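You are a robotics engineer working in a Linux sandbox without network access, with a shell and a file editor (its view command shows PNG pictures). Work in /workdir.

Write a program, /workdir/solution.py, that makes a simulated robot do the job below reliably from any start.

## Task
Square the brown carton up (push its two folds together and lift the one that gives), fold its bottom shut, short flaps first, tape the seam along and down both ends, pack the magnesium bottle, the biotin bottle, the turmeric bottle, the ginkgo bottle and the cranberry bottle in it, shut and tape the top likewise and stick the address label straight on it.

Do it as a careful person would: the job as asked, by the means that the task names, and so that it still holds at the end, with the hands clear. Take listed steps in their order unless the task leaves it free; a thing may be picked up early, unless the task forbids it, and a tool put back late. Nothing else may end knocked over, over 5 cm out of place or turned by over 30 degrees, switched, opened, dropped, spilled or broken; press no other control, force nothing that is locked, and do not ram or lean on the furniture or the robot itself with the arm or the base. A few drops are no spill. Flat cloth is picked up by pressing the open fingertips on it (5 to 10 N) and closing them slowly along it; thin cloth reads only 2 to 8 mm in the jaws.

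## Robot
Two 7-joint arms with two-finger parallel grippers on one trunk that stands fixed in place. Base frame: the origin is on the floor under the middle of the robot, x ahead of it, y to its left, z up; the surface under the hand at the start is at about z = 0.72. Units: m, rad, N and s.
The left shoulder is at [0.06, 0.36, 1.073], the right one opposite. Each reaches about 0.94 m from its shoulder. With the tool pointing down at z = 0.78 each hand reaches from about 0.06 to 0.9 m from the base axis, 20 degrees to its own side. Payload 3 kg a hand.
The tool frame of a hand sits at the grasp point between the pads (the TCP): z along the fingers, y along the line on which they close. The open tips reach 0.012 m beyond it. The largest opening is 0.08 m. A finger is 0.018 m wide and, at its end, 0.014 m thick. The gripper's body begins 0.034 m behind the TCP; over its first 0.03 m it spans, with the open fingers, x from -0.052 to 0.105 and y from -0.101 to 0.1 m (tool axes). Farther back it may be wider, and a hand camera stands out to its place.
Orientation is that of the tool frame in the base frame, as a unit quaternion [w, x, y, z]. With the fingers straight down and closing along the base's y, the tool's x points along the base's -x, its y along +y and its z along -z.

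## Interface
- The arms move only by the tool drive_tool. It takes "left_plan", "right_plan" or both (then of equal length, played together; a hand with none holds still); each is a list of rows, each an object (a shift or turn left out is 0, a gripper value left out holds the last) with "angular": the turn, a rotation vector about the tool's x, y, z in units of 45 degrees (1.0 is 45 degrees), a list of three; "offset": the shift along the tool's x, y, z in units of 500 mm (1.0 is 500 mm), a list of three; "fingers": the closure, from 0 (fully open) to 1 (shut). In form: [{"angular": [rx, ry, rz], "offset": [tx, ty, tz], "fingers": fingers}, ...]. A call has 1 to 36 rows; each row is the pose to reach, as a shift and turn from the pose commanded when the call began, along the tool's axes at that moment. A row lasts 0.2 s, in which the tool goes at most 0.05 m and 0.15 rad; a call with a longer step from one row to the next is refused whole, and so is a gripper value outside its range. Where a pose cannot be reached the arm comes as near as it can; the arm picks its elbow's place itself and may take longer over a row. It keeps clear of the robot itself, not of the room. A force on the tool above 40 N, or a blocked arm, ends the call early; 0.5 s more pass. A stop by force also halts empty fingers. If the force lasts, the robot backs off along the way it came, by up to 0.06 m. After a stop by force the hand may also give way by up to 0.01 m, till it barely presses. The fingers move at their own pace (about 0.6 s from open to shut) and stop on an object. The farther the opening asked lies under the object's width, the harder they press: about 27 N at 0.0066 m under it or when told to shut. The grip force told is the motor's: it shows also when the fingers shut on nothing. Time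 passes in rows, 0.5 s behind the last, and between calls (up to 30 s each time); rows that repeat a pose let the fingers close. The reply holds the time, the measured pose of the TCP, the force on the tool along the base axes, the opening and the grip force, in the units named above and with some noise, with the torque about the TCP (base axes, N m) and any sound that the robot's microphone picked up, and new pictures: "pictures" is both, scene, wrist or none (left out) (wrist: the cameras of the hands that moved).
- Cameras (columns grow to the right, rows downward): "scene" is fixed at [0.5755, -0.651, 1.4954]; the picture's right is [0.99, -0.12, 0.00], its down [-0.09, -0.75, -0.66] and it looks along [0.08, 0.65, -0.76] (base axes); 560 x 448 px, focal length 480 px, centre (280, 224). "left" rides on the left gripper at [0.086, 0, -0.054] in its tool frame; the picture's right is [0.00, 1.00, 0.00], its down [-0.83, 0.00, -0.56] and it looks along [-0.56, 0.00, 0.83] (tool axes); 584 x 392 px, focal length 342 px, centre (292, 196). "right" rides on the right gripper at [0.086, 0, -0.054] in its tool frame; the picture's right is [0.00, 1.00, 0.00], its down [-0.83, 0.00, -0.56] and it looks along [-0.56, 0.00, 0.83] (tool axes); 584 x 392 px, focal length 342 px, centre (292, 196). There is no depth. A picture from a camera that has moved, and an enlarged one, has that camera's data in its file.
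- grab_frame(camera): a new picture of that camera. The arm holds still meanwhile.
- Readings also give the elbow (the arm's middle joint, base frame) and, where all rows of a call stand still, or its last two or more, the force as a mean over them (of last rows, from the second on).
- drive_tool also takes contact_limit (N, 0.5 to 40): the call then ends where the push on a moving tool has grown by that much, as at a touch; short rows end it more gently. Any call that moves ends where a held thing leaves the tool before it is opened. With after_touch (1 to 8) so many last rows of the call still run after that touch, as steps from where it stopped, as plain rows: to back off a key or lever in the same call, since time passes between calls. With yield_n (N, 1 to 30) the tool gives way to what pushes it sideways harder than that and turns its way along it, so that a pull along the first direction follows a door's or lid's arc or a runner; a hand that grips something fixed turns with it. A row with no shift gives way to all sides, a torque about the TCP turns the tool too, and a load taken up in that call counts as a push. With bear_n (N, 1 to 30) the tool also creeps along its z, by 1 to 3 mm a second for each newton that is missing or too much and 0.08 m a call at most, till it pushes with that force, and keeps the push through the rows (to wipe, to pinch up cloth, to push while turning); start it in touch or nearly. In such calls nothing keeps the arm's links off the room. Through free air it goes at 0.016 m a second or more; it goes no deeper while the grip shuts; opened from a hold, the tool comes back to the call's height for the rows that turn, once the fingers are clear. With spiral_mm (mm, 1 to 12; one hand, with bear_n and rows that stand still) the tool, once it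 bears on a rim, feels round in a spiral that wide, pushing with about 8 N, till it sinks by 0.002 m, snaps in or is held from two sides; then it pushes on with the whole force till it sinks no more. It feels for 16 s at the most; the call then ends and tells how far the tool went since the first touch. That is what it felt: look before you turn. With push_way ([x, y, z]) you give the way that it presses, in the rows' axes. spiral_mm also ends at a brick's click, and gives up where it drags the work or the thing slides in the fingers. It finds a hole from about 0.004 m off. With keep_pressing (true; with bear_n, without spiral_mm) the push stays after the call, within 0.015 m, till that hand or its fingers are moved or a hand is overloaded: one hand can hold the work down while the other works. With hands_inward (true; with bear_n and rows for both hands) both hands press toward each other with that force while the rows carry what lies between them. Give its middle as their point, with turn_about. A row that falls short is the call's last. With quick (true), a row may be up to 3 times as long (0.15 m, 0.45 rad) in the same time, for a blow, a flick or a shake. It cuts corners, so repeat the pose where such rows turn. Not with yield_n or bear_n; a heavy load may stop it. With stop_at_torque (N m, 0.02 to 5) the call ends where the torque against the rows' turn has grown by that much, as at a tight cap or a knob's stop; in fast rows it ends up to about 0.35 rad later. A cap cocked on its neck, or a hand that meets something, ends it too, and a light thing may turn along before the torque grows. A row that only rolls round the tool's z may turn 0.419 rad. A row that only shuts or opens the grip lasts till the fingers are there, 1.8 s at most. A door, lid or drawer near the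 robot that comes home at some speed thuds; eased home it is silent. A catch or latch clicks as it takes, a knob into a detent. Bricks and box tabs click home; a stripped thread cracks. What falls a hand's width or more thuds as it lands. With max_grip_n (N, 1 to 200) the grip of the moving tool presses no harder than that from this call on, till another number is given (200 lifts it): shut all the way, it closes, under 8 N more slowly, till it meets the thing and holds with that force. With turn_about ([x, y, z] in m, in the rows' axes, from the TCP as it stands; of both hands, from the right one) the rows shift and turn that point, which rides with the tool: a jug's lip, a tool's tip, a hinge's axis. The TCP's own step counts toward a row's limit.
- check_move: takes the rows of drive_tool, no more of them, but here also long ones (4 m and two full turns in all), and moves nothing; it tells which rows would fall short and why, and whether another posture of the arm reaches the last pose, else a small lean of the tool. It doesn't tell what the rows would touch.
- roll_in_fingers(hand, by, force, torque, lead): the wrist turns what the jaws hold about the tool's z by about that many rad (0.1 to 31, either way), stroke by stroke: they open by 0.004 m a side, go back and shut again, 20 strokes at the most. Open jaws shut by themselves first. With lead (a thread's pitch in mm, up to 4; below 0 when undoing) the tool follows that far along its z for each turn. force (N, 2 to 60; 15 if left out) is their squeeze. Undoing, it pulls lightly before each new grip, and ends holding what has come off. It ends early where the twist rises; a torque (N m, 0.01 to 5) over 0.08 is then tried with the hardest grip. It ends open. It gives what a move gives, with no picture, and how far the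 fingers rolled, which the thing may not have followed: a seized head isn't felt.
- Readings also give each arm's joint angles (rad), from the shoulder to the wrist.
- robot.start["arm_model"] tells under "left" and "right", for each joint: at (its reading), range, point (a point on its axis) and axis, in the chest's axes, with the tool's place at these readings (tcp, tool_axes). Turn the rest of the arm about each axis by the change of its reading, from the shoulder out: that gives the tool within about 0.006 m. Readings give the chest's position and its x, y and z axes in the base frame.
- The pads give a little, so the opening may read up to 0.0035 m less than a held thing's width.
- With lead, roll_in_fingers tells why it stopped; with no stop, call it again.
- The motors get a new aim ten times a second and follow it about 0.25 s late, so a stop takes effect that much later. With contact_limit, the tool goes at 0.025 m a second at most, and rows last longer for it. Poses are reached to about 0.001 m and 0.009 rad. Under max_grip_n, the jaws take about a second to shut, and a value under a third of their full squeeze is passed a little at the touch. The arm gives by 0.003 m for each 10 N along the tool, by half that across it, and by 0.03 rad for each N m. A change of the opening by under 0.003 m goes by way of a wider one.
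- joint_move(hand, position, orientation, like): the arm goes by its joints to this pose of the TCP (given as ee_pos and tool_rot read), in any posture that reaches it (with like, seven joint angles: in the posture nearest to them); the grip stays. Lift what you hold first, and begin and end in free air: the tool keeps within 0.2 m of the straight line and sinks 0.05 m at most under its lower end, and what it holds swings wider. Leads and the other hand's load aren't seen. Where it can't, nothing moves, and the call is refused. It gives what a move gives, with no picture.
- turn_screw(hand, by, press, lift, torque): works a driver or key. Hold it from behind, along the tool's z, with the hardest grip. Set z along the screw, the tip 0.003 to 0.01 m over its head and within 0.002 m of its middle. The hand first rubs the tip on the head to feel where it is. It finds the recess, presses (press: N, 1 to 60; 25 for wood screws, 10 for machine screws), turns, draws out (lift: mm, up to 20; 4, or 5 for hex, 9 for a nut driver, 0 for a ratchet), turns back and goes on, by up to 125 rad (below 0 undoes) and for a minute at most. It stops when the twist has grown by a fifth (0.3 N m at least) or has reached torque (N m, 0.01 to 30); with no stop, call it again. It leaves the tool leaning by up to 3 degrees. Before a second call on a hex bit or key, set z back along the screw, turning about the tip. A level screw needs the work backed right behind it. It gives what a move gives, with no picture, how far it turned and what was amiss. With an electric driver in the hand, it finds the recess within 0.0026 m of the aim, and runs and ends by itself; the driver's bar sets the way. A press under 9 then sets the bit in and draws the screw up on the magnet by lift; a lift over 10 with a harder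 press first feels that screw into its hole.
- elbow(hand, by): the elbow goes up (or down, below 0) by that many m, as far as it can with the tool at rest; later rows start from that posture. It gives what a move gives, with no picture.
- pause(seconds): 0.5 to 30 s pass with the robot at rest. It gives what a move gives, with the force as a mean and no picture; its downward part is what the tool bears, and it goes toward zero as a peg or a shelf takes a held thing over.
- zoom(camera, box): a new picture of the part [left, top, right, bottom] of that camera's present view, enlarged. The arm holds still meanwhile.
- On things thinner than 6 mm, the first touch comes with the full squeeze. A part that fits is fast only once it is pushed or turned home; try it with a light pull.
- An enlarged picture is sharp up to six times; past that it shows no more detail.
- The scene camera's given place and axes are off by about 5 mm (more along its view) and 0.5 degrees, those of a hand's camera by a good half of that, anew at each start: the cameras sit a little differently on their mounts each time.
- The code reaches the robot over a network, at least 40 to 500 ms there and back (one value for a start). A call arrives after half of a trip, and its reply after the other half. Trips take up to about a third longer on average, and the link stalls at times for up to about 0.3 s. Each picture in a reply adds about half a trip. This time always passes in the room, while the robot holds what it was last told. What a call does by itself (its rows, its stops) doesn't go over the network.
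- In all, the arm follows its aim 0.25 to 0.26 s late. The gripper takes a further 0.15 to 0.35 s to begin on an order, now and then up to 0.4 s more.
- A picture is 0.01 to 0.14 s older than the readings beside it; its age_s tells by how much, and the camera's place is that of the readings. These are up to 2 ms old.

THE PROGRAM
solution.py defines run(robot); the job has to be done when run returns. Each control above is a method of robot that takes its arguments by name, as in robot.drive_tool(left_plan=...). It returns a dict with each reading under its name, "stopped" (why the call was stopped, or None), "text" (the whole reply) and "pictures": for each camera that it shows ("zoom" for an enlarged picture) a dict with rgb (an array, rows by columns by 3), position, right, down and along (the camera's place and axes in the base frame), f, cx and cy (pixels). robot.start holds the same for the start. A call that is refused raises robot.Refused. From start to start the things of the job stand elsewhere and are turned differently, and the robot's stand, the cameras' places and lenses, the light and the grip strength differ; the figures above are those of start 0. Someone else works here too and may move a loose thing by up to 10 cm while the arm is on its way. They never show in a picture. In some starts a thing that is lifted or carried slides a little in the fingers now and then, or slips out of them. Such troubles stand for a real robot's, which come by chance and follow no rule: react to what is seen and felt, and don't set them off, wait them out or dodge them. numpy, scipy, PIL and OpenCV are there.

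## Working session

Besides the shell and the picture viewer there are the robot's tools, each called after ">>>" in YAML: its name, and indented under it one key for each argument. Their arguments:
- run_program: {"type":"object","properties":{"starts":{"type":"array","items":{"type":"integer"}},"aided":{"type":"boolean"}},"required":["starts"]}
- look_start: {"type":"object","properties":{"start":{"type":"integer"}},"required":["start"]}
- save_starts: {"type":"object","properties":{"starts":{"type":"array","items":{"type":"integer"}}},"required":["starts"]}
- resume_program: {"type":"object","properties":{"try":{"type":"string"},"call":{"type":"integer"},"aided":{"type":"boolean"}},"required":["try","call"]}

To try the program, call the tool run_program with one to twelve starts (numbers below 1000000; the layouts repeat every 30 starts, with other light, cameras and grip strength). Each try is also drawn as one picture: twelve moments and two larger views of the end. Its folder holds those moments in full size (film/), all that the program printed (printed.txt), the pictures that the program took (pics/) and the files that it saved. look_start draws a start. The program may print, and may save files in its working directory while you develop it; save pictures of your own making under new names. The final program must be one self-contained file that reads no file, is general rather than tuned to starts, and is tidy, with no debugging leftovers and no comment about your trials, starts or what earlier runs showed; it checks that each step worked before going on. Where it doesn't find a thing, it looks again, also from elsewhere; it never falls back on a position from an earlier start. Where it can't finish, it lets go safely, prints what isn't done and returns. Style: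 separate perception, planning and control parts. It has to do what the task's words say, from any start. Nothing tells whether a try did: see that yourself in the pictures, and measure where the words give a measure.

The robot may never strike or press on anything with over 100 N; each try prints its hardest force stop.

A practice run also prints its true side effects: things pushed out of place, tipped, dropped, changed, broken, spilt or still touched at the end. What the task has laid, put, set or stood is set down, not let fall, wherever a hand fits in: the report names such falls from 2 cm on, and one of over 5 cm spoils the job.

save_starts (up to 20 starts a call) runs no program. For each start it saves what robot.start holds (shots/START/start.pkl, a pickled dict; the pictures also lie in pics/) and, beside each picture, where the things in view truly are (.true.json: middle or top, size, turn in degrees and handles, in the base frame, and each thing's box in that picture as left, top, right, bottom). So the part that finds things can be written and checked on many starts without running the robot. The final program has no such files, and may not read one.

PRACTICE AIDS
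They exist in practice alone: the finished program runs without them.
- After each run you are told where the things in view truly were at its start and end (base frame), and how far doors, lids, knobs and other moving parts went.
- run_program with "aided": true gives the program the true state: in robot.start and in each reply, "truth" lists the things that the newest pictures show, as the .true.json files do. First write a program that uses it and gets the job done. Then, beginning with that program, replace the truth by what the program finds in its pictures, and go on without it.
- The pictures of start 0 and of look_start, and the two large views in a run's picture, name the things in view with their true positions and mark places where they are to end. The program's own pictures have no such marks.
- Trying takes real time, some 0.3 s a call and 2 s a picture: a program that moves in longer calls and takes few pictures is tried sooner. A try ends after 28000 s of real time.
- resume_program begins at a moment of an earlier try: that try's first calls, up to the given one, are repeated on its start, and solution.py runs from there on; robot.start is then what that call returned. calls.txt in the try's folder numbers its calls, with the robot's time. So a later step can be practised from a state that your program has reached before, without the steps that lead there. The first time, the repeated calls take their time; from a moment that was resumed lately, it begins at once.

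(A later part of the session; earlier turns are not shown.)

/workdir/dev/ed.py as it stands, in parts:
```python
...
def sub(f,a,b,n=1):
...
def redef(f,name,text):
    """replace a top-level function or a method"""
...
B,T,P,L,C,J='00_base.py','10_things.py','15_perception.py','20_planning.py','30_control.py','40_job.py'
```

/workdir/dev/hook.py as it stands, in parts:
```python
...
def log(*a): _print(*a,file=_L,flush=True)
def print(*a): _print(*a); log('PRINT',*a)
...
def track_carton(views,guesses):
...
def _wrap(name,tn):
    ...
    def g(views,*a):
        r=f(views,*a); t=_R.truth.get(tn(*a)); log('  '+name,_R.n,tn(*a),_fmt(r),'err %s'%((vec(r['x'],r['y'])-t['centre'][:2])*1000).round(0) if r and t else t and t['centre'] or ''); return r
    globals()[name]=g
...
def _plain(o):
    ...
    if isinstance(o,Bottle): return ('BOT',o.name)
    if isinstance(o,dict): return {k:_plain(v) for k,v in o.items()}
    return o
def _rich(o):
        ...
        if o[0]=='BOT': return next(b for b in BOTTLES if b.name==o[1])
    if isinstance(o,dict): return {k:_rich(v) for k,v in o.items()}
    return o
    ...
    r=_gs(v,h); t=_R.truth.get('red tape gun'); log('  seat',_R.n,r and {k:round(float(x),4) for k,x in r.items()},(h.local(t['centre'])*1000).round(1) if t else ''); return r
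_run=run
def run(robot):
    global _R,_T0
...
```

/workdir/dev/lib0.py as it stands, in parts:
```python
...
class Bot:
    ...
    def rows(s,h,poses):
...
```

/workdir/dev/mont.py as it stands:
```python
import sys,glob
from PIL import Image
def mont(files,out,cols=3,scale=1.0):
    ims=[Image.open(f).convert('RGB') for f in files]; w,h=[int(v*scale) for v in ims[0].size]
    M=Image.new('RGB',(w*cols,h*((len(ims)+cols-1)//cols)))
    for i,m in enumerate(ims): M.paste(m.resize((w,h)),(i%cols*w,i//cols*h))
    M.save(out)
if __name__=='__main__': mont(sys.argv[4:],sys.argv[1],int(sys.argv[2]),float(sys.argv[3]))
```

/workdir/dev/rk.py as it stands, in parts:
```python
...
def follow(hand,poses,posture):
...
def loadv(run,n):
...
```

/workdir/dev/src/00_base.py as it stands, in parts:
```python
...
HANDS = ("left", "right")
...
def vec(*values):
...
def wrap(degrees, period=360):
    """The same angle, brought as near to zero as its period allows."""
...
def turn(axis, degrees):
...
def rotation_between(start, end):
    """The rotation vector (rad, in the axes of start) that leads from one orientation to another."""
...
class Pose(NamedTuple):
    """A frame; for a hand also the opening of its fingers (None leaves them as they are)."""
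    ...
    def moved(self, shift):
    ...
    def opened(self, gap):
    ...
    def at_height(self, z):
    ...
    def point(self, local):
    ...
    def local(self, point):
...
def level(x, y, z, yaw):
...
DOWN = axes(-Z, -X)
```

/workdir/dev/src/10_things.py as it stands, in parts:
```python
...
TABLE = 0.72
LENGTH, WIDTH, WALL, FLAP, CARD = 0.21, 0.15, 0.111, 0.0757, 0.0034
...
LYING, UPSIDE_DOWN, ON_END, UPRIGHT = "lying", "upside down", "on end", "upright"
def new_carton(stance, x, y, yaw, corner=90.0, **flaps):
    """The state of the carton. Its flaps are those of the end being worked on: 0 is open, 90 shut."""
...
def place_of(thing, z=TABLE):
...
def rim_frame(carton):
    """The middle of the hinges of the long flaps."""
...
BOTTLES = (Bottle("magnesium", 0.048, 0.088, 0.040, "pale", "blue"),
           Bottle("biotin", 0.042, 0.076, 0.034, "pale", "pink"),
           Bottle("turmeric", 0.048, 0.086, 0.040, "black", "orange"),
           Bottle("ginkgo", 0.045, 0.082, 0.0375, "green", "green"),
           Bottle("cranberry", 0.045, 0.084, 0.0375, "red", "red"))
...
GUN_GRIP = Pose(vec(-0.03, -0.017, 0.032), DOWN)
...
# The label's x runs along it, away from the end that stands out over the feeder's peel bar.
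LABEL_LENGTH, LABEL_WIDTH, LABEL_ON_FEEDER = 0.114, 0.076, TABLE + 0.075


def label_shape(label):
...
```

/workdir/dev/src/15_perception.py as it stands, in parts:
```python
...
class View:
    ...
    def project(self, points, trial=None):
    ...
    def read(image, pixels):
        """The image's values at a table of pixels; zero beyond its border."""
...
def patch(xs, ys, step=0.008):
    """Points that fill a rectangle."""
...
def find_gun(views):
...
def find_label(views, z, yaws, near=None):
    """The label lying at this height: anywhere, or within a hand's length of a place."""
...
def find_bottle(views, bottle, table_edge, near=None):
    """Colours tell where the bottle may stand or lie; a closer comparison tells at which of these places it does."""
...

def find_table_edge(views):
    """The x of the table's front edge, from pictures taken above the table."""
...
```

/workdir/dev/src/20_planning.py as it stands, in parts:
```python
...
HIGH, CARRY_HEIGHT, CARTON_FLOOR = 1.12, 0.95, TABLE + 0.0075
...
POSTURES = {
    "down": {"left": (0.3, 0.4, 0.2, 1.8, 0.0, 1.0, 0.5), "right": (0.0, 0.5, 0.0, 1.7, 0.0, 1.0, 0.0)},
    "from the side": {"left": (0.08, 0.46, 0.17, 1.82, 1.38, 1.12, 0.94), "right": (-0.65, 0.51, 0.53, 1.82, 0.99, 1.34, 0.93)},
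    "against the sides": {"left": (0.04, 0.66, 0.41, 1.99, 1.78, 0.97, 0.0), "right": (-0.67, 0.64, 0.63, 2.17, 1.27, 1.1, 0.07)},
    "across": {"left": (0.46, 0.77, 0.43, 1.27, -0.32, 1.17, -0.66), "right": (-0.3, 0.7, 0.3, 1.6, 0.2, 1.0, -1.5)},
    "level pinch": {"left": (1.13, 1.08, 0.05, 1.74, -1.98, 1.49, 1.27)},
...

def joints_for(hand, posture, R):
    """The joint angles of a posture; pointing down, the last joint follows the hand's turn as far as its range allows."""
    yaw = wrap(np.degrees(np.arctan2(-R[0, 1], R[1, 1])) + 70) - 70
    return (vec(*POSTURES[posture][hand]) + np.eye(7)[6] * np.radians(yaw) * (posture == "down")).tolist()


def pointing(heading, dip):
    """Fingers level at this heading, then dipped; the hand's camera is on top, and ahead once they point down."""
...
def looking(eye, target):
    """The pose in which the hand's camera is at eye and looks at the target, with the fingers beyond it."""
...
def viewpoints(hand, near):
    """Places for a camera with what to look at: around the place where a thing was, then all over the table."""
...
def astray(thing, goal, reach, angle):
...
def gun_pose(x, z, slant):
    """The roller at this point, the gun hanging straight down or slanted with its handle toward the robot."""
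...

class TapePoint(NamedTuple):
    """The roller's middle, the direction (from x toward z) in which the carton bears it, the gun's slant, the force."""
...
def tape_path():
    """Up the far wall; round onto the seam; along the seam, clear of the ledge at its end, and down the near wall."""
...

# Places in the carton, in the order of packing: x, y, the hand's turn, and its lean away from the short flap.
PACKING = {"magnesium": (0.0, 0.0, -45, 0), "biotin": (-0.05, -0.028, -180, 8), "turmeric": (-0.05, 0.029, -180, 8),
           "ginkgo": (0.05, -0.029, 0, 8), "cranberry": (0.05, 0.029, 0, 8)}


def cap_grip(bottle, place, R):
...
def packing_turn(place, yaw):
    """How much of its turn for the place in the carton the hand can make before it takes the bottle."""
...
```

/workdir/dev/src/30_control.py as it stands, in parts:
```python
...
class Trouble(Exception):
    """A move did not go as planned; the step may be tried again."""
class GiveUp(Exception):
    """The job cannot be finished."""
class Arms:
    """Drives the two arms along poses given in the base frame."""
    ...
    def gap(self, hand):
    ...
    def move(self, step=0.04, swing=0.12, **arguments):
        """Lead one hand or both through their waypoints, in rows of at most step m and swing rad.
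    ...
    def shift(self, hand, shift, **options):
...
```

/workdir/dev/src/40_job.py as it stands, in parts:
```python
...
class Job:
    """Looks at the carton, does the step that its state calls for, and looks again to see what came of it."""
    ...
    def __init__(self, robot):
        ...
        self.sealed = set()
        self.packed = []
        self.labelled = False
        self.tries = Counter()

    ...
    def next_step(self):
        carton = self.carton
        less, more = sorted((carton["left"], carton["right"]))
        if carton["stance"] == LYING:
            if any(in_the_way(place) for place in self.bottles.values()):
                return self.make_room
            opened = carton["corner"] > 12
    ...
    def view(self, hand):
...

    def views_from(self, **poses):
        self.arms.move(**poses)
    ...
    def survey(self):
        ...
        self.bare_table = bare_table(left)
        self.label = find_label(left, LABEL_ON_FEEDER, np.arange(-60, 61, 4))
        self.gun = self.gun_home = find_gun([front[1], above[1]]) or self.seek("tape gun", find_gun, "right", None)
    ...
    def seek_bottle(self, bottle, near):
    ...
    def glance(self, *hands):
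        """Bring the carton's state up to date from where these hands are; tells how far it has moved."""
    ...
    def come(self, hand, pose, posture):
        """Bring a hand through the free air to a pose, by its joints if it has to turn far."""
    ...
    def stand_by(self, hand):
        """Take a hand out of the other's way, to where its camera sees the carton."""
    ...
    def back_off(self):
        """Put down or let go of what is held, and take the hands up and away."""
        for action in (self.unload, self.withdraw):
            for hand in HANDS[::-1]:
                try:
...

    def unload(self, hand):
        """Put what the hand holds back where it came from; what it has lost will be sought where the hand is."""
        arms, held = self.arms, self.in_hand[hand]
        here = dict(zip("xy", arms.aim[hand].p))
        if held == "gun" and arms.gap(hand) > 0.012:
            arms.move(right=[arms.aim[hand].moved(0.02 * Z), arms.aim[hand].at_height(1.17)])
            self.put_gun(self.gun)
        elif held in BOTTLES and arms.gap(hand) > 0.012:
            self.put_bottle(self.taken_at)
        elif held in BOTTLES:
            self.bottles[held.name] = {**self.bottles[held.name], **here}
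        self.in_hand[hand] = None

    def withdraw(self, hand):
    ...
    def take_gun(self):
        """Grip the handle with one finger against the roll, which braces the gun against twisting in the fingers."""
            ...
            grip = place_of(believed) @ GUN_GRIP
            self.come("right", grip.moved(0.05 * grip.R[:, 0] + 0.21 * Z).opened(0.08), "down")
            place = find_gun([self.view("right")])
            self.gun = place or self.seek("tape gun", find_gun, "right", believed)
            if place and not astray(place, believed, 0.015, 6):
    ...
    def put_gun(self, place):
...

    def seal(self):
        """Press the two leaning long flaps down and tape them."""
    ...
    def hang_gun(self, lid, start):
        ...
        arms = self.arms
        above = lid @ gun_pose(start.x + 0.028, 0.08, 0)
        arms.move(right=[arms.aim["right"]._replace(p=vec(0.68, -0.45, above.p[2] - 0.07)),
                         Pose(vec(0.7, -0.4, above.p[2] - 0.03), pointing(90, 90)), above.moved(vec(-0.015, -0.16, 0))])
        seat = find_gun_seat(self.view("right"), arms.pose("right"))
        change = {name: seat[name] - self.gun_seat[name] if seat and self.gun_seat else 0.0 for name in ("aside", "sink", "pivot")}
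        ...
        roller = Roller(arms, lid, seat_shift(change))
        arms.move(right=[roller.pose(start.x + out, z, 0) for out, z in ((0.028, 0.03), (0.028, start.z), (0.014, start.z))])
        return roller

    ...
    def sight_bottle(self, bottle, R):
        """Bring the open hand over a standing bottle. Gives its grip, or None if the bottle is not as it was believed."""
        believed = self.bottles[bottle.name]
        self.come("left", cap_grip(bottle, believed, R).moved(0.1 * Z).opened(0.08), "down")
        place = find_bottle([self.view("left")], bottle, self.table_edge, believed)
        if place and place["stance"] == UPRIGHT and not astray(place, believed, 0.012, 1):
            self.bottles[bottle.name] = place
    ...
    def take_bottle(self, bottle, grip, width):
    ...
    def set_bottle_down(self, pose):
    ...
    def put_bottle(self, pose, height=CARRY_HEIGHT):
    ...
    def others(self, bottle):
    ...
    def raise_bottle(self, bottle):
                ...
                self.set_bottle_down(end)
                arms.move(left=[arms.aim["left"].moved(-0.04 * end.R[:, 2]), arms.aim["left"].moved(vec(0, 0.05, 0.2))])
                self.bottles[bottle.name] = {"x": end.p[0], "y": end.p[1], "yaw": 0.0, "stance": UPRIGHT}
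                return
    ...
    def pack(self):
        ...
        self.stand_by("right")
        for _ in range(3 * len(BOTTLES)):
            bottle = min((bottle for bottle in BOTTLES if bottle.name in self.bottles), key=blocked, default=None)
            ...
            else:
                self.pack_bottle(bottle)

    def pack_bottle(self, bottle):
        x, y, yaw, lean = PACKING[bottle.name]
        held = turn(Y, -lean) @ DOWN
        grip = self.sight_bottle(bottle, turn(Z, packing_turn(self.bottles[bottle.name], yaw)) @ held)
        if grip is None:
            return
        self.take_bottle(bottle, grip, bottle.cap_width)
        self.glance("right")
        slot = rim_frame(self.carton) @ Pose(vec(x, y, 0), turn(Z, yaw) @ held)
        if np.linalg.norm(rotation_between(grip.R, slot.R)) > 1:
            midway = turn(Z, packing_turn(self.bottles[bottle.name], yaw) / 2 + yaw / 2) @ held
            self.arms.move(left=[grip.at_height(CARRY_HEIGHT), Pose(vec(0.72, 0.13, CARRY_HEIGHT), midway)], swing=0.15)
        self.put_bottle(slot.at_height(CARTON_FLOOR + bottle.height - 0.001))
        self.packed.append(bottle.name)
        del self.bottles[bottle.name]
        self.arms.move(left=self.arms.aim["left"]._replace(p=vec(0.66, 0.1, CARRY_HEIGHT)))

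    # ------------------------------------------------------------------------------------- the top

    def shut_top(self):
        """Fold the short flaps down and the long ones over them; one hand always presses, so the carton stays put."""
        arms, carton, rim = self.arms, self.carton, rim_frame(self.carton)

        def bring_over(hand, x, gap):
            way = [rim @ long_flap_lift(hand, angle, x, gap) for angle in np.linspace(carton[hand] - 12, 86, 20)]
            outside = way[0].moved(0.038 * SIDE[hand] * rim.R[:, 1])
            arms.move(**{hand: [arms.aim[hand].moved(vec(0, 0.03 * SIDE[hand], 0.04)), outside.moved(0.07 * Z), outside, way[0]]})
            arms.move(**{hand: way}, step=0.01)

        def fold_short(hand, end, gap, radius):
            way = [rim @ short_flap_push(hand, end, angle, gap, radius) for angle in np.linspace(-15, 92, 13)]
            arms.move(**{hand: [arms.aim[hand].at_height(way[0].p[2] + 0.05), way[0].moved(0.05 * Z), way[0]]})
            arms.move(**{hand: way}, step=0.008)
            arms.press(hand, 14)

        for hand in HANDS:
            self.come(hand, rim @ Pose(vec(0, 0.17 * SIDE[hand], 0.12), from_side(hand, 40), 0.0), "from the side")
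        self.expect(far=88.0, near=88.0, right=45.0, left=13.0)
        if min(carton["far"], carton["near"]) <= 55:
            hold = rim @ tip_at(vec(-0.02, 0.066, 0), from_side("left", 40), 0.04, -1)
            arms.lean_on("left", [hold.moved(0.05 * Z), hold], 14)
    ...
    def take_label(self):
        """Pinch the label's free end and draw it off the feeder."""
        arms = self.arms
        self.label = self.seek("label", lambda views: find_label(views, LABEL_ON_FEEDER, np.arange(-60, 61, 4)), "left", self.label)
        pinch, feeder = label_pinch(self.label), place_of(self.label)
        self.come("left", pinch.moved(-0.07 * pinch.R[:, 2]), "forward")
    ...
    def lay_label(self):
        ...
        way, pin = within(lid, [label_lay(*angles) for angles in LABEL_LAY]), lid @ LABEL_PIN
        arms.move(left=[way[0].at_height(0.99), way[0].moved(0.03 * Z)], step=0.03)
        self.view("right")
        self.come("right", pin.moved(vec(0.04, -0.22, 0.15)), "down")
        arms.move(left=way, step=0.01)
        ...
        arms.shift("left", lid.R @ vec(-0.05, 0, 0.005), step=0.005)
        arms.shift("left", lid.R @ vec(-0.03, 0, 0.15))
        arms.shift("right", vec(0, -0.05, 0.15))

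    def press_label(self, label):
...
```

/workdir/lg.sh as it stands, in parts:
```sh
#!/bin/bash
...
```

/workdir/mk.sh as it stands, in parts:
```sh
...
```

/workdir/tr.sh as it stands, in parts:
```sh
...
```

View /tmp/a.png

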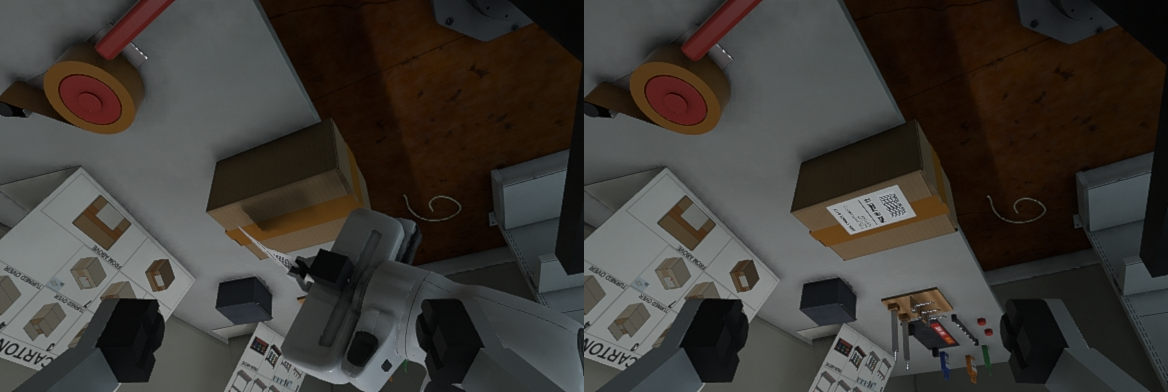

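```bash
cd /workdir; cat > /tmp/e.py <<'EOF'
exec(open('/workdir/dev/ed.py').read())
sub(J,'''        self.view("right")
        self.come("right", pin''','''        self.come("right", pin''')
sub(J,'''        arms.shift("left", lid.R @ vec(-0.03, 0, 0.15))
        arms.shift("right", vec(0, -0.05, 0.15))
''','''        arms.shift("right", vec(0.03, -0.1, 0.15))
        arms.shift("left", lid.R @ vec(-0.03, 0, 0.15))
''')
sub(J,'''        arms.move(left=[way[0].at_height(0.99), way[0].moved(0.03 * Z)], step=0.03)
''','''        self.come("left", way[0].at_height(0.99).opened(0.0), "forward")
        arms.move(left=way[0].moved(0.03 * Z))
''')
redef(J,'seek','''
    def search(self, find, hand, near):
        """Look for a thing from one place after another, beginning where it is thought to be."""
        views = []
        for eye, target in viewpoints(hand, near):
            self.come(hand, looking(eye, target), "down")
            views = views[-1:] + [self.view(hand)]
            found = find(views) if len(views) > 1 else None
            if found:
                return found
        return None

    def seek(self, name, find, hand, near):
        found = self.search(find, hand, near)
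        if found is None:
            raise GiveUp(f"the {name} is nowhere to be seen")
        return found
''')
sub(J,'''        """Pinch the label's free end and draw it off the feeder."""
        arms = self.arms
        self.label = self.seek("label", lambda views: find_label(views, LABEL_ON_FEEDER, np.arange(-60, 61, 4)), "left", self.label)
''','''        """Pinch the label's free end and draw it off the feeder; once drawn, it clings to a finger till it is pinned."""
        arms = self.arms
        label = self.search(lambda views: find_label(views, LABEL_ON_FEEDER, FEEDER_YAWS, self.label), "left", self.label)
        if label is None:
            if self.label_drawn:
                return
            raise GiveUp("the label is nowhere to be seen")
        self.label, self.label_drawn = label, True
''')
sub(J,'find_label(left, LABEL_ON_FEEDER, np.arange(-60, 61, 4))','find_label(left, LABEL_ON_FEEDER, FEEDER_YAWS)')
sub(J,'        self.labelled = False\n','        self.label_drawn = self.labelled = False\n')
sub(T,'TABLE + 0.075\n','TABLE + 0.075\nFEEDER_YAWS = np.arange(-60, 61, 4)\n')
EOF
python3 /tmp/e.py; cat dev/x_raise.py; ./lg.sh 075_start15 150 | grep -i -e turm -e PRINT| tail -12;  python3 dev/mont.py /tmp/a.png 3 0.7 runs/075_start15/v{224,237,241}.png
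```

```text
def run(robot):
    global _R
    _R=_Rob(robot); s=Job(_R); arms=s.arms; _R.n=200
    import glob
    d=_pk.load(open(sorted(glob.glob('/workdir/runs/%s/v*.pkl'%_CFG['run']))[-1],'rb')); s.cameras['left'].grey=d['grey']; s.cameras['left'].mount=d['mount']; s.carton=d['carton']; s.table_edge=.545; s.bare_table=np.ones((len(MAP_X),len(MAP_Y)))
    s.label=_CFG['label']
    for b in BOTTLES: s.bottles[b.name]=s.seek_bottle(b,dict(x=.74,y=.16))
    for k in range(9):
        L=[b for b in BOTTLES if s.bottles[b.name]['stance']==LYING]
        if not L: break
        b=min(L,key=lambda b:(s.tries[b.name],s.raising_grips(b,s.bottles[b.name]) is None)); name=b.name; s.tries[name]+=1
        try:
            s.raise_bottle(b); log('after',_R.n,name,_fmt(s.bottles[name]))
            if s.bottles[name]['stance']==UPRIGHT:
                g=s.sight_bottle(b,DOWN); log('TRUTH',_R.truth[name+' bottle'].get('tilt'))
        except Trouble as e: log('TR',e); s.back_off()
  find_bottle 212 turmeric x=0.658 y=0.273 yaw=59 stance=lying err [ 2. -1.]
  find_bottle 224 turmeric x=0.657 y=0.273 yaw=59 stance=lying err [ 1. -1.]
after 234 turmeric x=0.680 y=0.160 yaw=0 stance=upright
  find_bottle 237 turmeric x=0.700 y=0.200 yaw=0 stance=upright err [ 1. -0.]
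  find_bottle 241 turmeric x=0.699 y=0.199 yaw=0 stance=upright err [ 0. -1.]
```

View /tmp/a.png

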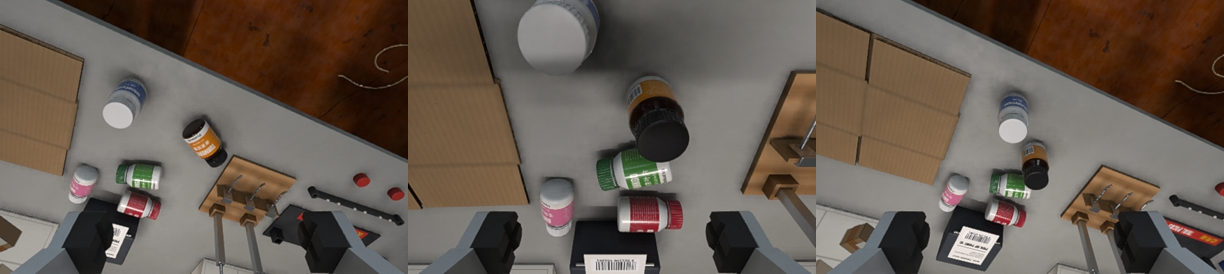

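```bash
cd /workdir; awk '$1>=225 && $1<=234' runs/075_start15/trace.txt | sed 's/F\[[^]]*\]//; s/  */ /g' | cut -c1-130; cat dev/off.py | head -60; cat dev/x_knock.py
```

```text
225 153 joint come:1415 L [0.682 0.314 1.079] g0.0799 q[ 2.2 -1.4 -1.3 1.5 -1. 1.8 -1.4] | 
226 155 drive come:1416 L [0.681 0.314 0.906] g0.0599 q[ 2.1 -1.4 -1.6 1.7 -1.1 1.5 -1.5] | 
227 156 drive close_on:1775 L [0.683 0.316 0.778] g0.0599 q[ 2.2 -1.5 -1.9 1.7 -1.1 1.2 -1.6] | 
228 158 drive close_on:1776 L [0.677 0.305 0.745] g0.0599 q[ 2.2 -1.4 -2. 1.7 -1.1 1.2 -1.6] | 
229 160 drive close_on:1776 L [0.677 0.306 0.746] g0.0398 q[ 2.2 -1.4 -2. 1.7 -1.1 1.2 -1.6] | 
230 168 drive raise_bottle:1849 L [0.681 0.161 0.839] g0.0398 q[ 2.6 -0.9 -2.2 1.9 -1.4 0.9 1.7] | 
231 170 drive raise_bottle:1849 L [0.681 0.161 0.839] g0.0398 q[ 2.9 -0.8 -2.4 1.8 -1.1 1. 2.1] | left hand out of reach, approach
232 173 drive set_bottle_down:1789 L [0.681 0.162 0.804] g0.0398 q[ 2.3 -1.4 -2. 1.7 -0.5 0.9 1.5] | stopped in row 12 (left hand)
233 174 drive set_bottle_down:1792 L [0.681 0.161 0.804] g0.0468 q[ 2.3 -1.4 -2. 1.7 -0.5 0.9 1.5] | 
234 176 drive raise_bottle:1851 L [0.677 0.211 1.004] g0.0468 q[ 2.1 -1.2 -1.7 1.7 -0.3 1.1 1.6] | 
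exec(open('/workdir/dev/lib0.py').read()); exec(open('/workdir/dev/kin.py').read())
np.set_printoptions(precision=3,suppress=True,linewidth=160)
def arms(n=18):
    st=pickle.load(open('/workdir/shots/%d/start.pkl'%n,'rb'))
    return st,{h:Arm(st['arm_model'][h],np.array(st['chest position'])) for h in ('left','right')}
def reach(arm,p,R,n=12,seed=0):
    rng=np.random.default_rng(seed); out=[]
    for k in range(n):
        q0=arm.at if k==0 else arm.lim[:,0]+(arm.lim[:,1]-arm.lim[:,0])*rng.uniform(0.15,0.85,7)
        q,e=arm.ik(p,R,q0,centre=0.05)
        out.append((e,q))
    ok=[q for e,q in out if e<1e-3]
    return ok if ok else min(e for e,q in out)
def track(arm,poses,q0,centre=0.02):
    q=np.array(q0); Q=[]
    for p,R in poses:
        q,e=arm.ik(p,R,q,n=30,centre=centre); Q.append(q)
        if e>2e-3: return None
    return np.array(Q)
def options(arm,poses,n=16):
    ok=reach(arm,*poses[0],n=n)
    if not isinstance(ok,list): print('  first pose short',round(ok,3)); return
    seen=[]
    for q in ok:
        if any(np.abs(q-s).max()<0.5 for s in seen): continue
        seen.append(q); Q=track(arm,poses,q)
        if Q is None: print('  fail',q.round(2)); continue
        m=np.minimum(Q-arm.lim[:,0],arm.lim[:,1]-Q).min(0)
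        print('  ok',q.round(2),'->',Q[-1].round(2),'margin %.2f j%d'%(m.min(),m.argmin()+1),'elbow',arm.fk(q)[2][3].round(2))
ROLLER=A(-0.1835,-0.034,0.003)
def gunpose(Pr,s,gam):
    g=np.radians(gam); u=-Z*np.cos(g)-s*np.sin(g); v=s*np.cos(g)-Z*np.sin(g)
    R=np.column_stack([-u,-v,np.cross(u,v)]); return Pr-R@ROLLER,R

def run(robot):
    global _R
    _R=_Rob(robot); s=Job(_R); arms=s.arms; s.survey(); s.stand_by('right')
    rng=np.random.default_rng(int(s.carton['x']*1e4))
    for b in [BOTTLES[i] for i in rng.permutation(5)[:4]]:
        try:
            s.take_bottle(b,reaching)
            R=turn((cos(a:=rng.uniform(0,360)),sin(a),0),rng.uniform(22,30))@DOWN
            p=vec(rng.uniform(.66,.76),rng.uniform(.08,.26),.95)
            arms.move(left=Pose(p,R)); arms.move(left=Pose(p,R).at_height(0.90)); arms.grip('left',.08); s.in_hand['left']=None
            arms.move(left=Pose(p,DOWN).at_height(1.0)); arms.weigh('left',3); s.view('left')
            log('DROP',b.name,p,[(n,t) for n,t in _R.truth.items() if n.startswith(b.name)])
        except (Trouble,GiveUp) as e: log('TR',e); s.back_off()
    for x,y in((.72,.1),(.72,.24)):
        for eye,target in viewpoints('left',dict(x=x,y=y))[:2]:
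            s.come('left',looking(eye,target),'down'); s.view('left')
    for b in BOTTLES:
        t=_R.truth.get(b.name+' bottle')
        if t and t['centre'][2]>.7:
            try: s.come('left',Pose(vec(*t['centre'][:2],.905),DOWN,.08),'down'); s.view('left')
            except Trouble as e: log('TR',e)
    log('END',_R.n,_R.t)
```

```bash
cd /workdir; ./tr.sh 066_start1 644 648 120; echo; ./tr.sh 067_start6 446 450 120;  ./tr.sh 067_start6 395 402 100 | head -0; grep -n "take_gun" runs/067_start6/trace.txt | tail -1 | cut -c1-60; ./tr.sh 067_start0 378 381 110; ./tr.sh 067_start4 351 354 110;  ./tr.sh 067_start4 372 375 110; grep -E "^(17[6-9]|18[0-4]|23[0-9]) " runs/076_start62/trace.txt | sed 's/F\[[^]]*\]//; s/  */ /g; s/drive //' | cut -c1-100
```

```text
644 1089 take_gun:1428 R [0.674 -0.46 0.753] F[1.6 -0.2 0.7] g0.0219 | 
645 1090 take_gun:1432 R [0.673 -0.461 0.792] F[0.2 -0.3 -3.7] g0.0219 | 
646 1098 tape:1465 R [0.787 -0.275 1.103] F[0.8 0.5 -4.2] g0.0219 | 
647 1100 tape:1467 R [0.802 -0.116 0.984] F[0.9 -0.4 -0.1] g0.0001 | thud STOP 8 the held thing left the tool; the comma
648 1101 withdraw:1235 R [0.803 -0.176 0.985] F[-0.9 -0.8 0.4] g0.0001 | 

446 864 take_gun:1448 R [0.714 -0.447 0.752] F[-0.2 0. -0.5] g0.0499 | 
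447 866 take_gun:1449 R [0.714 -0.447 0.752] F[0.6 -0.4 0.] g0.0221 | 
448 868 take_gun:1453 R [0.713 -0.446 0.792] F[0.2 0. -4.] g0.0221 | 
449 870 tape:1486 R [0.69 -0.45 0.969] F[-1.3 -1.1 3.] g0.0001 | STOP 7 the held thing left the tool; the commanded pose
450 871 withdraw:1253 R [0.689 -0.45 1.026] F[0.3 0.3 -0.9] g0.0001 | 
415:482 934 drive take_gun:1453 R [ 0.677 -0.477  0.792] F[ 
378 660 take_bottle:1562 L [0.583 0.173 0.802] F[-0.9 -0.6 -0.5] g0.0598 | 
379 662 take_bottle:1563 L [0.583 0.173 0.802] F[-0.7 1.4 0.5] g0.0366 | 
380 664 take_bottle:1567 L [0.585 0.172 0.942] F[-0.3 0.3 -0.2] g0.0000 | thud, thud, thud STOP 6 the held thi
381 665 withdraw:1253 L [0.577 0.172 1.002] F[-0.4 0.2 0.5] g0.0000 | 
351 617 take_bottle:1563 L [0.75 0.255 0.802] F[0.1 -0.7 0.] g0.0366 | 
352 619 take_bottle:1567 L [0.75 0.255 0.951] F[0.8 0.4 -1.] g0.0366 | 
353 622 pack:1594 L [0.639 0.075 0.949] F[-0.5 -0.9 -0.5] g0.0048 | thud
354 623 pack:1595 L [0.639 0.075 0.95] F[0.5 0.7 0.1] g0.0001 | STOP 3 the held thing left the tool; the comma
372 649 take_bottle:1563 L [0.651 0.087 0.801] F[-0.1 -0.2 0.3] g0.0365 | 
373 650 take_bottle:1567 L [0.65 0.088 0.95] F[1.6 0.3 -1.1] g0.0365 | 
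374 654 pack:1594 L [0.64 0.076 0.95] F[-0.4 -0.5 -0.6] g0.0365 | 
375 657 pack:1595 L [0.64 0.076 0.95] F[0.4 -0.3 -0.2] g0.0003 | thud STOP 13 the held thing left the tool; th
176 300 take_gun:1660 R [ 0.737 -0.488 0.752] g0.0218 q[-0.2 0.9 0. 1.6 -0.1 0.7 -0.2] | 
178 302 take_gun:1665 R [ 0.738 -0.488 0.791] g0.0218 q[-0.2 0.8 0. 1.6 -0.1 0.7 -0.2] | 
179 310 hang_gun:1718 R [ 0.82 -0.29 1.161] g0.0218 q[-0.4 0.9 0.4 0.9 1.3 1.7 1.3] | 
181 312 hang_gun:1725 R [ 0.821 -0.129 1.033] g0.0218 q[-0.2 1. 0.4 1.1 1.3 1.4 1.1] | 
182 314 pause meet_wall:1233 | 
183 316 meet_wall:1235 R [ 0.807 -0.13 1.034] g0.0218 q[-0.2 1. 0.4 1.2 1.3 1.4 1.1] | stopped in ro
184 316 follow:1246 R [ 0.804 -0.13 1.033] g0.0218 q[-0.2 0.9 0.4 1.2 1.3 1.4 1. ] | heard: rip
230 374 tape:1708 R [ 0.331 -0.136 1.029] g0.0218 q[-0.4 -0.4 0.5 3. 1.7 1.7 -0.5] | heard: snap
231 375 tape:1709 R [ 0.38 -0.136 1.166] g0.0218 q[-0.4 -0.6 0.4 2.8 1.7 1.8 0.3] | 
232 381 put_gun:1670 R [ 0.731 -0.486 0.832] g0.0218 q[-0.4 0.7 0.2 1.6 -0.2 0.8 -0.1] | 
233 382 put_gun:1671 R [ 0.729 -0.484 0.764] g0.0218 q[-0.4 0.9 0.2 1.6 -0.2 0.7 -0.1] | 
234 384 put_gun:1672 R [ 0.731 -0.485 0.753] g0.0218 q[-0.4 0.9 0.2 1.6 -0.2 0.7 -0.1] | stopped in 
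235 385 put_gun:1673 R [ 0.731 -0.485 0.754] g0.0398 q[-0.4 0.9 0.2 1.6 -0.2 0.7 -0.1] | 
236 386 put_gun:1675 R [ 0.722 -0.487 0.853] g0.0398 q[-0.4 0.7 0.2 1.7 -0.2 0.8 -0.2] | 
237 387 tape:1711 L [ 0.652 -0.014 0.991] g0.0799 q[0.4 0.5 0. 1.8 1.5 1. 1. ] | 
238 389 part_hands:1423 L [ 0.652 -0.015 1.071] g0.0799 q[0.4 0.4 0. 1.8 1.4 1. 1.1] R [ 0.726 -0.48
239 392 joint come:1414 L [ 0.471 -0.068 1.11 ] g0.0799 q[ 0.6 0. 0.2 2. -0.1 1. 0.5] | 
```

```bash
cd /workdir; cat > /tmp/e.py <<'EOF'
exec(open('/workdir/dev/ed.py').read())
# perception
sub(P,'''def find_table_edge(views):''','''def area_inside(views, bottle, carton):
    """The most that a view shows of the bottle's telling colour through the opening of the upright carton."""
    rim, step = rim_frame(carton), 0.002
    opening = rim.point(patch((-0.1, 0.1), (-0.07, 0.07), step) @ np.eye(2, 3))[None]
    colour = bottle.band_colour if bottle.cap_colour == "pale" else bottle.cap_colour
    return max(np.sum(view.read(view.colour(colour) * view.clear, view.project(opening)) > 0.5) for view in views) * step ** 2


def find_table_edge(views):''')
# planning
sub(L,'''def joints_for(hand, posture, R):
    """The joint angles of a posture; pointing down, the last joint follows the hand's turn as far as its range allows."""
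    yaw = wrap(np.degrees(np.arctan2(-R[0, 1], R[1, 1])) + 70) - 70
    return (vec(*POSTURES[posture][hand]) + np.eye(7)[6] * np.radians(yaw) * (posture == "down")).tolist()
''','''def yaw_of(R):
    """How far a hand that points down is turned, counted within the range of the wrist's last joint."""
    return wrap(np.degrees(np.arctan2(-R[0, 1], R[1, 1])) + 70) - 70


def half_turn(start, end):
    """The hand's orientation halfway through its turn about the vertical, going round the way that the wrist can."""
    return turn(Z, (yaw_of(end) - yaw_of(start)) / 2) @ start


def joints_for(hand, posture, R):
    """The joint angles of a posture; pointing down, the last joint follows the hand's turn."""
    return (vec(*POSTURES[posture][hand]) + np.eye(7)[6] * np.radians(yaw_of(R)) * (posture == "down")).tolist()
''')
sub(L,'''# Places in the carton, in the order of packing: x, y, the hand's turn, and its lean away from the short flap.
PACKING = {"magnesium": (0.0, 0.0, -45, 0), "biotin": (-0.05, -0.028, -180, 8), "turmeric": (-0.05, 0.029, -180, 8),
           "ginkgo": (0.05, -0.029, 0, 8), "cranberry": (0.05, 0.029, 0, 8)}
''','''# Places in the carton, in the order in which they are tried; five are enough unless a bottle has fallen in.
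CORNERS = [(-0.05, -0.028), (-0.05, 0.029), (0.05, -0.029), (0.05, 0.029)]
PLACES_INSIDE = [(0.0, 0.0), *CORNERS, *((x, y) for x in (0.015, 0.05, -0.015, -0.05) for y in (0.0, 0.032, -0.032))]


def packing_hand(x):
    """The hand's turn and lean for a place so far along the carton, to keep clear of the standing short flaps."""
    return (-45, DOWN) if x == 0 else (0 if x > 0 else -180, turn(Y, -8) @ DOWN)


def packing_pose(bottle, carton, x, y):
    yaw, held = packing_hand(x)
    return (rim_frame(carton) @ Pose(vec(x, y, 0), turn(Z, yaw) @ held)).at_height(CARTON_FLOOR + bottle.height - 0.001)


def within_walls(carton, place):
    x, y, _ = place_of(carton).local(place_of(place).p)
    return carton["stance"] == UPRIGHT and abs(x) < LENGTH / 2 and abs(y) < WIDTH / 2


def inside_viewpoints(carton):
    rim = rim_frame(carton)
    return [looking(rim.point(vec(-0.07, aside, 0.3)), rim.point(-0.04 * Z)) for aside in (0.045, -0.045)]
''')
sub(L,'''class TapePoint(NamedTuple):''','''def way_to_hang(lid, station):
    """In the base frame: the gun is turned and tipped on its way to the station, its roller always low over the table."""
    return [Pose(vec(0.72, lid.p[1] - 0.28, TABLE + 0.085), pointing(90, 90)),
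            Pose(vec(station.p[0], lid.p[1] - 0.2, TABLE + 0.2), pointing(90, 40)), station]


class TapePoint(NamedTuple):''')
# job
sub(J,'''        self.packed = []
''','''        self.lost = {}
        self.packed, self.places_inside, self.jumbled = [], list(PLACES_INSIDE), False
''')
sub(J,'''        less, more = sorted((carton["left"], carton["right"]))
''','''        less, more = sorted((carton["left"], carton["right"]))
        if self.lost:
            return self.fetch_gun if "gun" in self.lost else self.find_slipped_bottle
''')
redef(J,'unload','''
    def unload(self, hand):
        """Put what the hand holds back where it came from, or note where the hand has lost it."""
        arms, held = self.arms, self.in_hand[hand]
        if held and arms.gap(hand) < 0.012:
            self.lost[held], self.in_hand[hand] = dict(zip("xy", arms.aim[hand].p)), None
            arms.grip(hand, 0.03)
        elif held == "gun":
            arms.move(right=[arms.aim[hand].moved(0.02 * Z), arms.aim[hand].at_height(1.17)])
            self.put_gun(self.gun)
        elif held:
            self.put_bottle(self.taken_at)
''')
sub(J,'''        for action in (self.unload, self.withdraw):
            for hand in HANDS[::-1]:''','''        for action in (self.unload, self.unload, self.withdraw):
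            for hand in HANDS[::-1]:''')
sub(J,'''        """Put down or let go of what is held, and take the hands up and away."""''','''        """Put down what is held, which may itself go wrong once, and take the hands up and away."""''')
sub(J,'''        above = lid @ gun_pose(start.x + 0.028, 0.08, 0)
        arms.move(right=[arms.aim["right"]._replace(p=vec(0.68, -0.45, above.p[2] - 0.07)),
                         Pose(vec(0.7, -0.4, above.p[2] - 0.03), pointing(90, 90)), above.moved(vec(-0.015, -0.16, 0))])
''','''        arms.move(right=way_to_hang(lid, lid @ gun_pose(start.x + 0.032, start.z, 0)))
''')
sub(J,'''        arms.move(right=[roller.pose(start.x + out, z, 0) for out, z in ((0.028, 0.03), (0.028, start.z), (0.014, start.z))])
''','''        arms.move(right=[roller.pose(start.x + out, start.z, 0) for out in (0.028, 0.014)])
''')
sub(J,'''    def seal(self):''','''    def fetch_gun(self):
        """Find the tape gun that has slipped from the fingers, and lay it back where it was taken."""
        arms, place = self.arms, self.gun
        self.stand_by("left")
        self.gun = self.seek("tape gun", find_gun, "right", self.lost["gun"])
        try:
            if astray(self.gun, place, 0.05, 20):
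                self.take_gun()
                here, there = arms.aim["right"], (place_of(place) @ GUN_GRIP).moved(0.04 * Z)
                arms.move(right=[here._replace(p=vec(here.p[0], there.p[1], here.p[2])), there._replace(R=half_turn(here.R, there.R))])
                self.put_gun(place)
            del self.lost["gun"]
        except Trouble:
            self.gun = place
            raise

    def seal(self):''')
sub(J,'''                arms.move(left=[arms.aim["left"].moved(-0.04 * end.R[:, 2]), arms.aim["left"].moved(vec(0, 0.05, 0.2))])
''','''                arms.grip("left", bottle.cap_width + 0.022)
                arms.move(left=[arms.aim["left"].moved(vec(0, 0.01, 0.04)), arms.aim["left"].moved(vec(0, 0.05, 0.2))])
''')
redef(J,'pack_bottle','''
    def pack_bottle(self, bottle):
        arms = self.arms
        yaw, held = packing_hand(self.places_inside[0][0])
        grip = self.sight_bottle(bottle, turn(Z, packing_turn(self.bottles[bottle.name], yaw)) @ held)
        if grip is None:
            return
        self.take_bottle(bottle, grip, bottle.cap_width)
        self.glance("right")
        for _ in range(len(self.places_inside)):
            pose, here = packing_pose(bottle, self.carton, *self.places_inside[0]), arms.aim["left"].at_height(CARRY_HEIGHT)
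            if np.linalg.norm(rotation_between(here.R, pose.R)) > 1:
                turning = [Pose(vec(0.72, 0.13, CARRY_HEIGHT), R) for R in (half_turn(here.R, pose.R), pose.R)]
                arms.move(left=[here, *turning], swing=0.15)
            if self.is_free(pose):
                break
            self.places_inside.append(self.places_inside.pop(0))
        else:
            raise Trouble(f"there is no room in the carton for the {bottle.name} bottle")
        self.set_bottle_down(pose)
        self.count_packed(bottle)
        arms.move(left=[arms.aim["left"].at_height(CARRY_HEIGHT), arms.aim["left"]._replace(p=vec(0.66, 0.1, CARRY_HEIGHT))])

    def is_free(self, pose):
        """Lower the held bottle nearly to its place in the carton; by feel, if another has fallen in."""
        arms = self.arms
        way = [arms.aim["left"].at_height(CARRY_HEIGHT), pose.at_height(CARRY_HEIGHT)]
        arms.move(left=way + [pose.moved((0.1 if self.jumbled else 0.012) * Z)], step=0.035)
        return not (self.jumbled and arms.move(left=pose.moved(0.008 * Z), step=0.005, contact_limit=4))

    def count_packed(self, bottle):
        self.packed.append(bottle.name)
        del self.bottles[bottle.name], self.places_inside[0]

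    def find_slipped_bottle(self):
        """A bottle that fell into the carton is packed; one that fell on the table may have knocked others over."""
        bottle, near = next(iter(self.lost.items()))
        self.stand_by("right")
        views = [self.view_from("left", pose) for pose in inside_viewpoints(self.carton) if self.carton["stance"] == UPRIGHT]
        inside = bool(views) and area_inside(views, bottle, self.carton) > 0.0002
        if not inside:
            self.bottles[bottle.name] = self.seek_bottle(bottle, near)
        if inside or within_walls(self.carton, self.bottles[bottle.name]):
            self.count_packed(bottle)
            self.jumbled = True
        del self.lost[bottle]
        views = [self.view_from("left", looking(*pair)) for pair in viewpoints("left", {"x": 0.72, "y": 0.17})[:2]]
        for other, believed in self.others(bottle).items():
            self.bottles[other.name] = find_bottle(views, other, self.table_edge, believed) or believed
''')
sub(J,'''            self.come(hand, looking(eye, target), "down")
            views = views[-1:] + [self.view(hand)]
''','''            views = views[-1:] + [self.view_from(hand, looking(eye, target))]
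''')
sub(J,'''    def views_from(self, **poses):''','''    def view_from(self, hand, pose):
        self.come(hand, pose, "down")
        return self.view(hand)

    def views_from(self, **poses):''')
sub(J,'''            self.come("right", grip.moved(0.05 * grip.R[:, 0] + 0.21 * Z).opened(0.08), "down")
            place = find_gun([self.view("right")])
''','''            place = find_gun([self.view_from("right", grip.moved(0.05 * grip.R[:, 0] + 0.21 * Z).opened(0.08))])
''')
sub(J,'''        self.come("left", cap_grip(bottle, believed, R).moved(0.1 * Z).opened(0.08), "down")
        place = find_bottle([self.view("left")], bottle, self.table_edge, believed)
''','''        view = self.view_from("left", cap_grip(bottle, believed, R).moved(0.1 * Z).opened(0.08))
        place = find_bottle([view], bottle, self.table_edge, believed)
''')
sub(J,'''        for _ in range(3 * len(BOTTLES)):''','''        for _ in range(2 * len(BOTTLES)):''')
s=open('/workdir/dev/hook.py').read()
s=s.replace("if isinstance(o,dict): return {k:_plain(v) for k,v in o.items()}","if isinstance(o,dict): return {(('BOT',k.name) if isinstance(k,Bottle) else k):_plain(v) for k,v in o.items()}")
s=s.replace("if isinstance(o,dict): return {k:_rich(v) for k,v in o.items()}","if isinstance(o,dict): return {_rich(k):_rich(v) for k,v in o.items()}")
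s=s.replace("_run=run\n",'''_ai=area_inside
def area_inside(v,b,c):
    r=_ai(v,b,c); log('  inside',_R.n,b.name,{o.name[:3]:int(1e6*_ai(v,o,c)) for o in BOTTLES}); return r
_ji=Job.__init__
def _i(s,r):
    global _J; _J=s; _ji(s,r); s.arms.rng=np.random.default_rng(int(1e4*abs(r.start['left_ee_pos'][0]+r.start['right_ee_pos'][1]))+_CFG.get('seed',0)); s.arms.fuse=None; s.arms.last=None; s.arms.made=Counter()
Job.__init__=_i
_dr=Arms._drive
def _d(s,rows,opt):
    h=next((h for h in HANDS if _J.in_hand[h]),None); held=h and _J.in_hand[h]
    if held!=s.last:
        s.last=held; s.fuse=None
        if held:
            kind='gun' if held=='gun' else 'bottle'; p,top,most=_CFG.get(kind,(0,0,0))
            if (kind=='bottle' or _J.carton['stance'] in _CFG.get('gunat',(UPRIGHT,))) and s.made[kind]<most and s.rng.random()<p: s.fuse=int(s.rng.integers(*top)); s.made[kind]+=1
    if s.fuse is not None and h in rows:
        if s.fuse<len(rows[h]) and not opt:
            k=max(s.fuse,1); s.fuse=None; R=rows[h][:k+2]; R=R[:k]+[p.opened(.08) for p in R[k:] or R[-1:]]
            _dr(s,{h:R},opt); log('INJECT',_R.n,held if held=='gun' else held.name,s.aim[h].p); _dr(s,{h:[s.aim[h].moved(.03*Z)]},{}); _dr(s,{h:[s.aim[h].opened(0)]},{}); raise Trouble('injected')
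        s.fuse-=len(rows[h])
    return _dr(s,rows,opt)
Arms._drive=_d
_run=run
''')
s=s.replace("if r and t else t and t['centre'] or ''","+(' tilt %.0f'%t['tilt'] if t.get('tilt',0)>20 else '') if r and t else t and (t['centre'],t.get('tilt')) or ''")
open('/workdir/dev/hook.py','w').write(s)
EOF
python3 /tmp/e.py; ./mk.sh "dict(maxtries=5,maxtrouble=6,bottle=(.45,(3,15),2),gun=(.5,(6,30),1))"; grep -n "_wrap(name" -A4 dev/hook.py | cut -c1-260; cat > /tmp/t.py <<'EOF'
exec(open('/workdir/dev/rk.py').read())
for z,x in ((.9087,.657),(.8347,.625)):
    lid=level(x,-.125,z,0); up=tape_path()[0][0]; W=way_to_hang(lid,lid@gun_pose(up.x+.032,up.z,0)); P=[Pose(vec(.74,-.46,.79),DOWN)]+W
    S=[Pose(a.p+k*(b.p-a.p),a.R@Rotation.from_rotvec(k*rotation_between(a.R,b.R)).as_matrix()) for a,b in zip(P,P[1:]) for k in (.25,.5,.75,1)]
    print(follow('right',S,'down'))
c=new_carton(UPRIGHT,.625,-.122,0); print([(p.p,round(yaw_of(p.R))) for p in inside_viewpoints(c)], follow('left',inside_viewpoints(c),'down'))
for run,n in (('076_start65',404),('076_start65',416)):
    v=loadv(run,n); cc,s=track_carton([v],[new_carton(UPRIGHT,.59,.03,100,left=-86,right=-86)]); print(s,[int(1e6*area_inside([v],b,cc)) for b in BOTTLES])
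EOF
python3 /tmp/t.py
```

```text
2247 solution.py
44:def _wrap(name,tn):
45-    f=globals()[name]
46-    def g(views,*a):
47-        r=f(views,*a); t=_R.truth.get(tn(*a)); log('  '+name,_R.n,tn(*a),_fmt(r),'err %s'%((vec(r['x'],r['y'])-t['centre'][:2])*1000).round(0) +(' tilt %.0f'%t['tilt'] if t.get('tilt',0)>20 else '') if r and t else t and (t['centre'],t.get('tilt')) or ''); 
48-    globals()[name]=g
([(np.float64(0.0), np.float64(0.95), 2), (np.float64(0.0), np.float64(0.96), 2), (np.float64(0.0), np.float64(0.97), 2), (np.float64(0.0), np.float64(0.81), 7), (np.float64(0.0), np.float64(0.92), 7), (np.float64(0.0), np.float64(0.9), 2), (np.float64(0.0), np.float64(0.8), 2), (np.float64(0.0), np.float64(0.63), 2), (np.float64(0.0), np.float64(0.65), 2), (np.float64(0.0), np.float64(0.67), 2), (np.float64(0.0), np.float64(0.66), 2), (np.float64(0.0), np.float64(0.64), 2)], array([-0.12,  1.09,  0.32,  0.93,  1.32,  1.42,  1.16]))
([(np.float64(0.0), np.float64(0.95), 2), (np.float64(0.0), np.float64(0.96), 2), (np.float64(0.0), np.float64(0.97), 2), (np.float64(0.0), np.float64(0.81), 7), (np.float64(0.0), np.float64(0.93), 7), (np.float64(0.0), np.float64(0.95), 2), (np.float64(0.0), np.float64(0.89), 2), (np.float64(0.0), np.float64(0.8), 2), (np.float64(0.0), np.float64(0.79), 2), (np.float64(0.0), np.float64(0.77), 2), (np.float64(0.0), np.float64(0.73), 2), (np.float64(0.0), np.float64(0.66), 2)], array([-0.14,  1.06,  0.3 ,  1.14,  1.36,  1.41,  0.97]))
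[(array([ 0.607, -0.111,  1.052]), -33), (array([ 0.607, -0.133,  1.052]), 33)] ([(np.float64(0.02), np.float64(0.52), 4), (np.float64(0.341), np.float64(0.05), 4)], array([0.65, 1.57, 0.13, 0.15, 0.27, 2.29, 1.4 ]))
0.9699570815450643 [0, 20, 343, 0, 156]
0.9029535864978903 [0, 16, 328, 0, 156]
```

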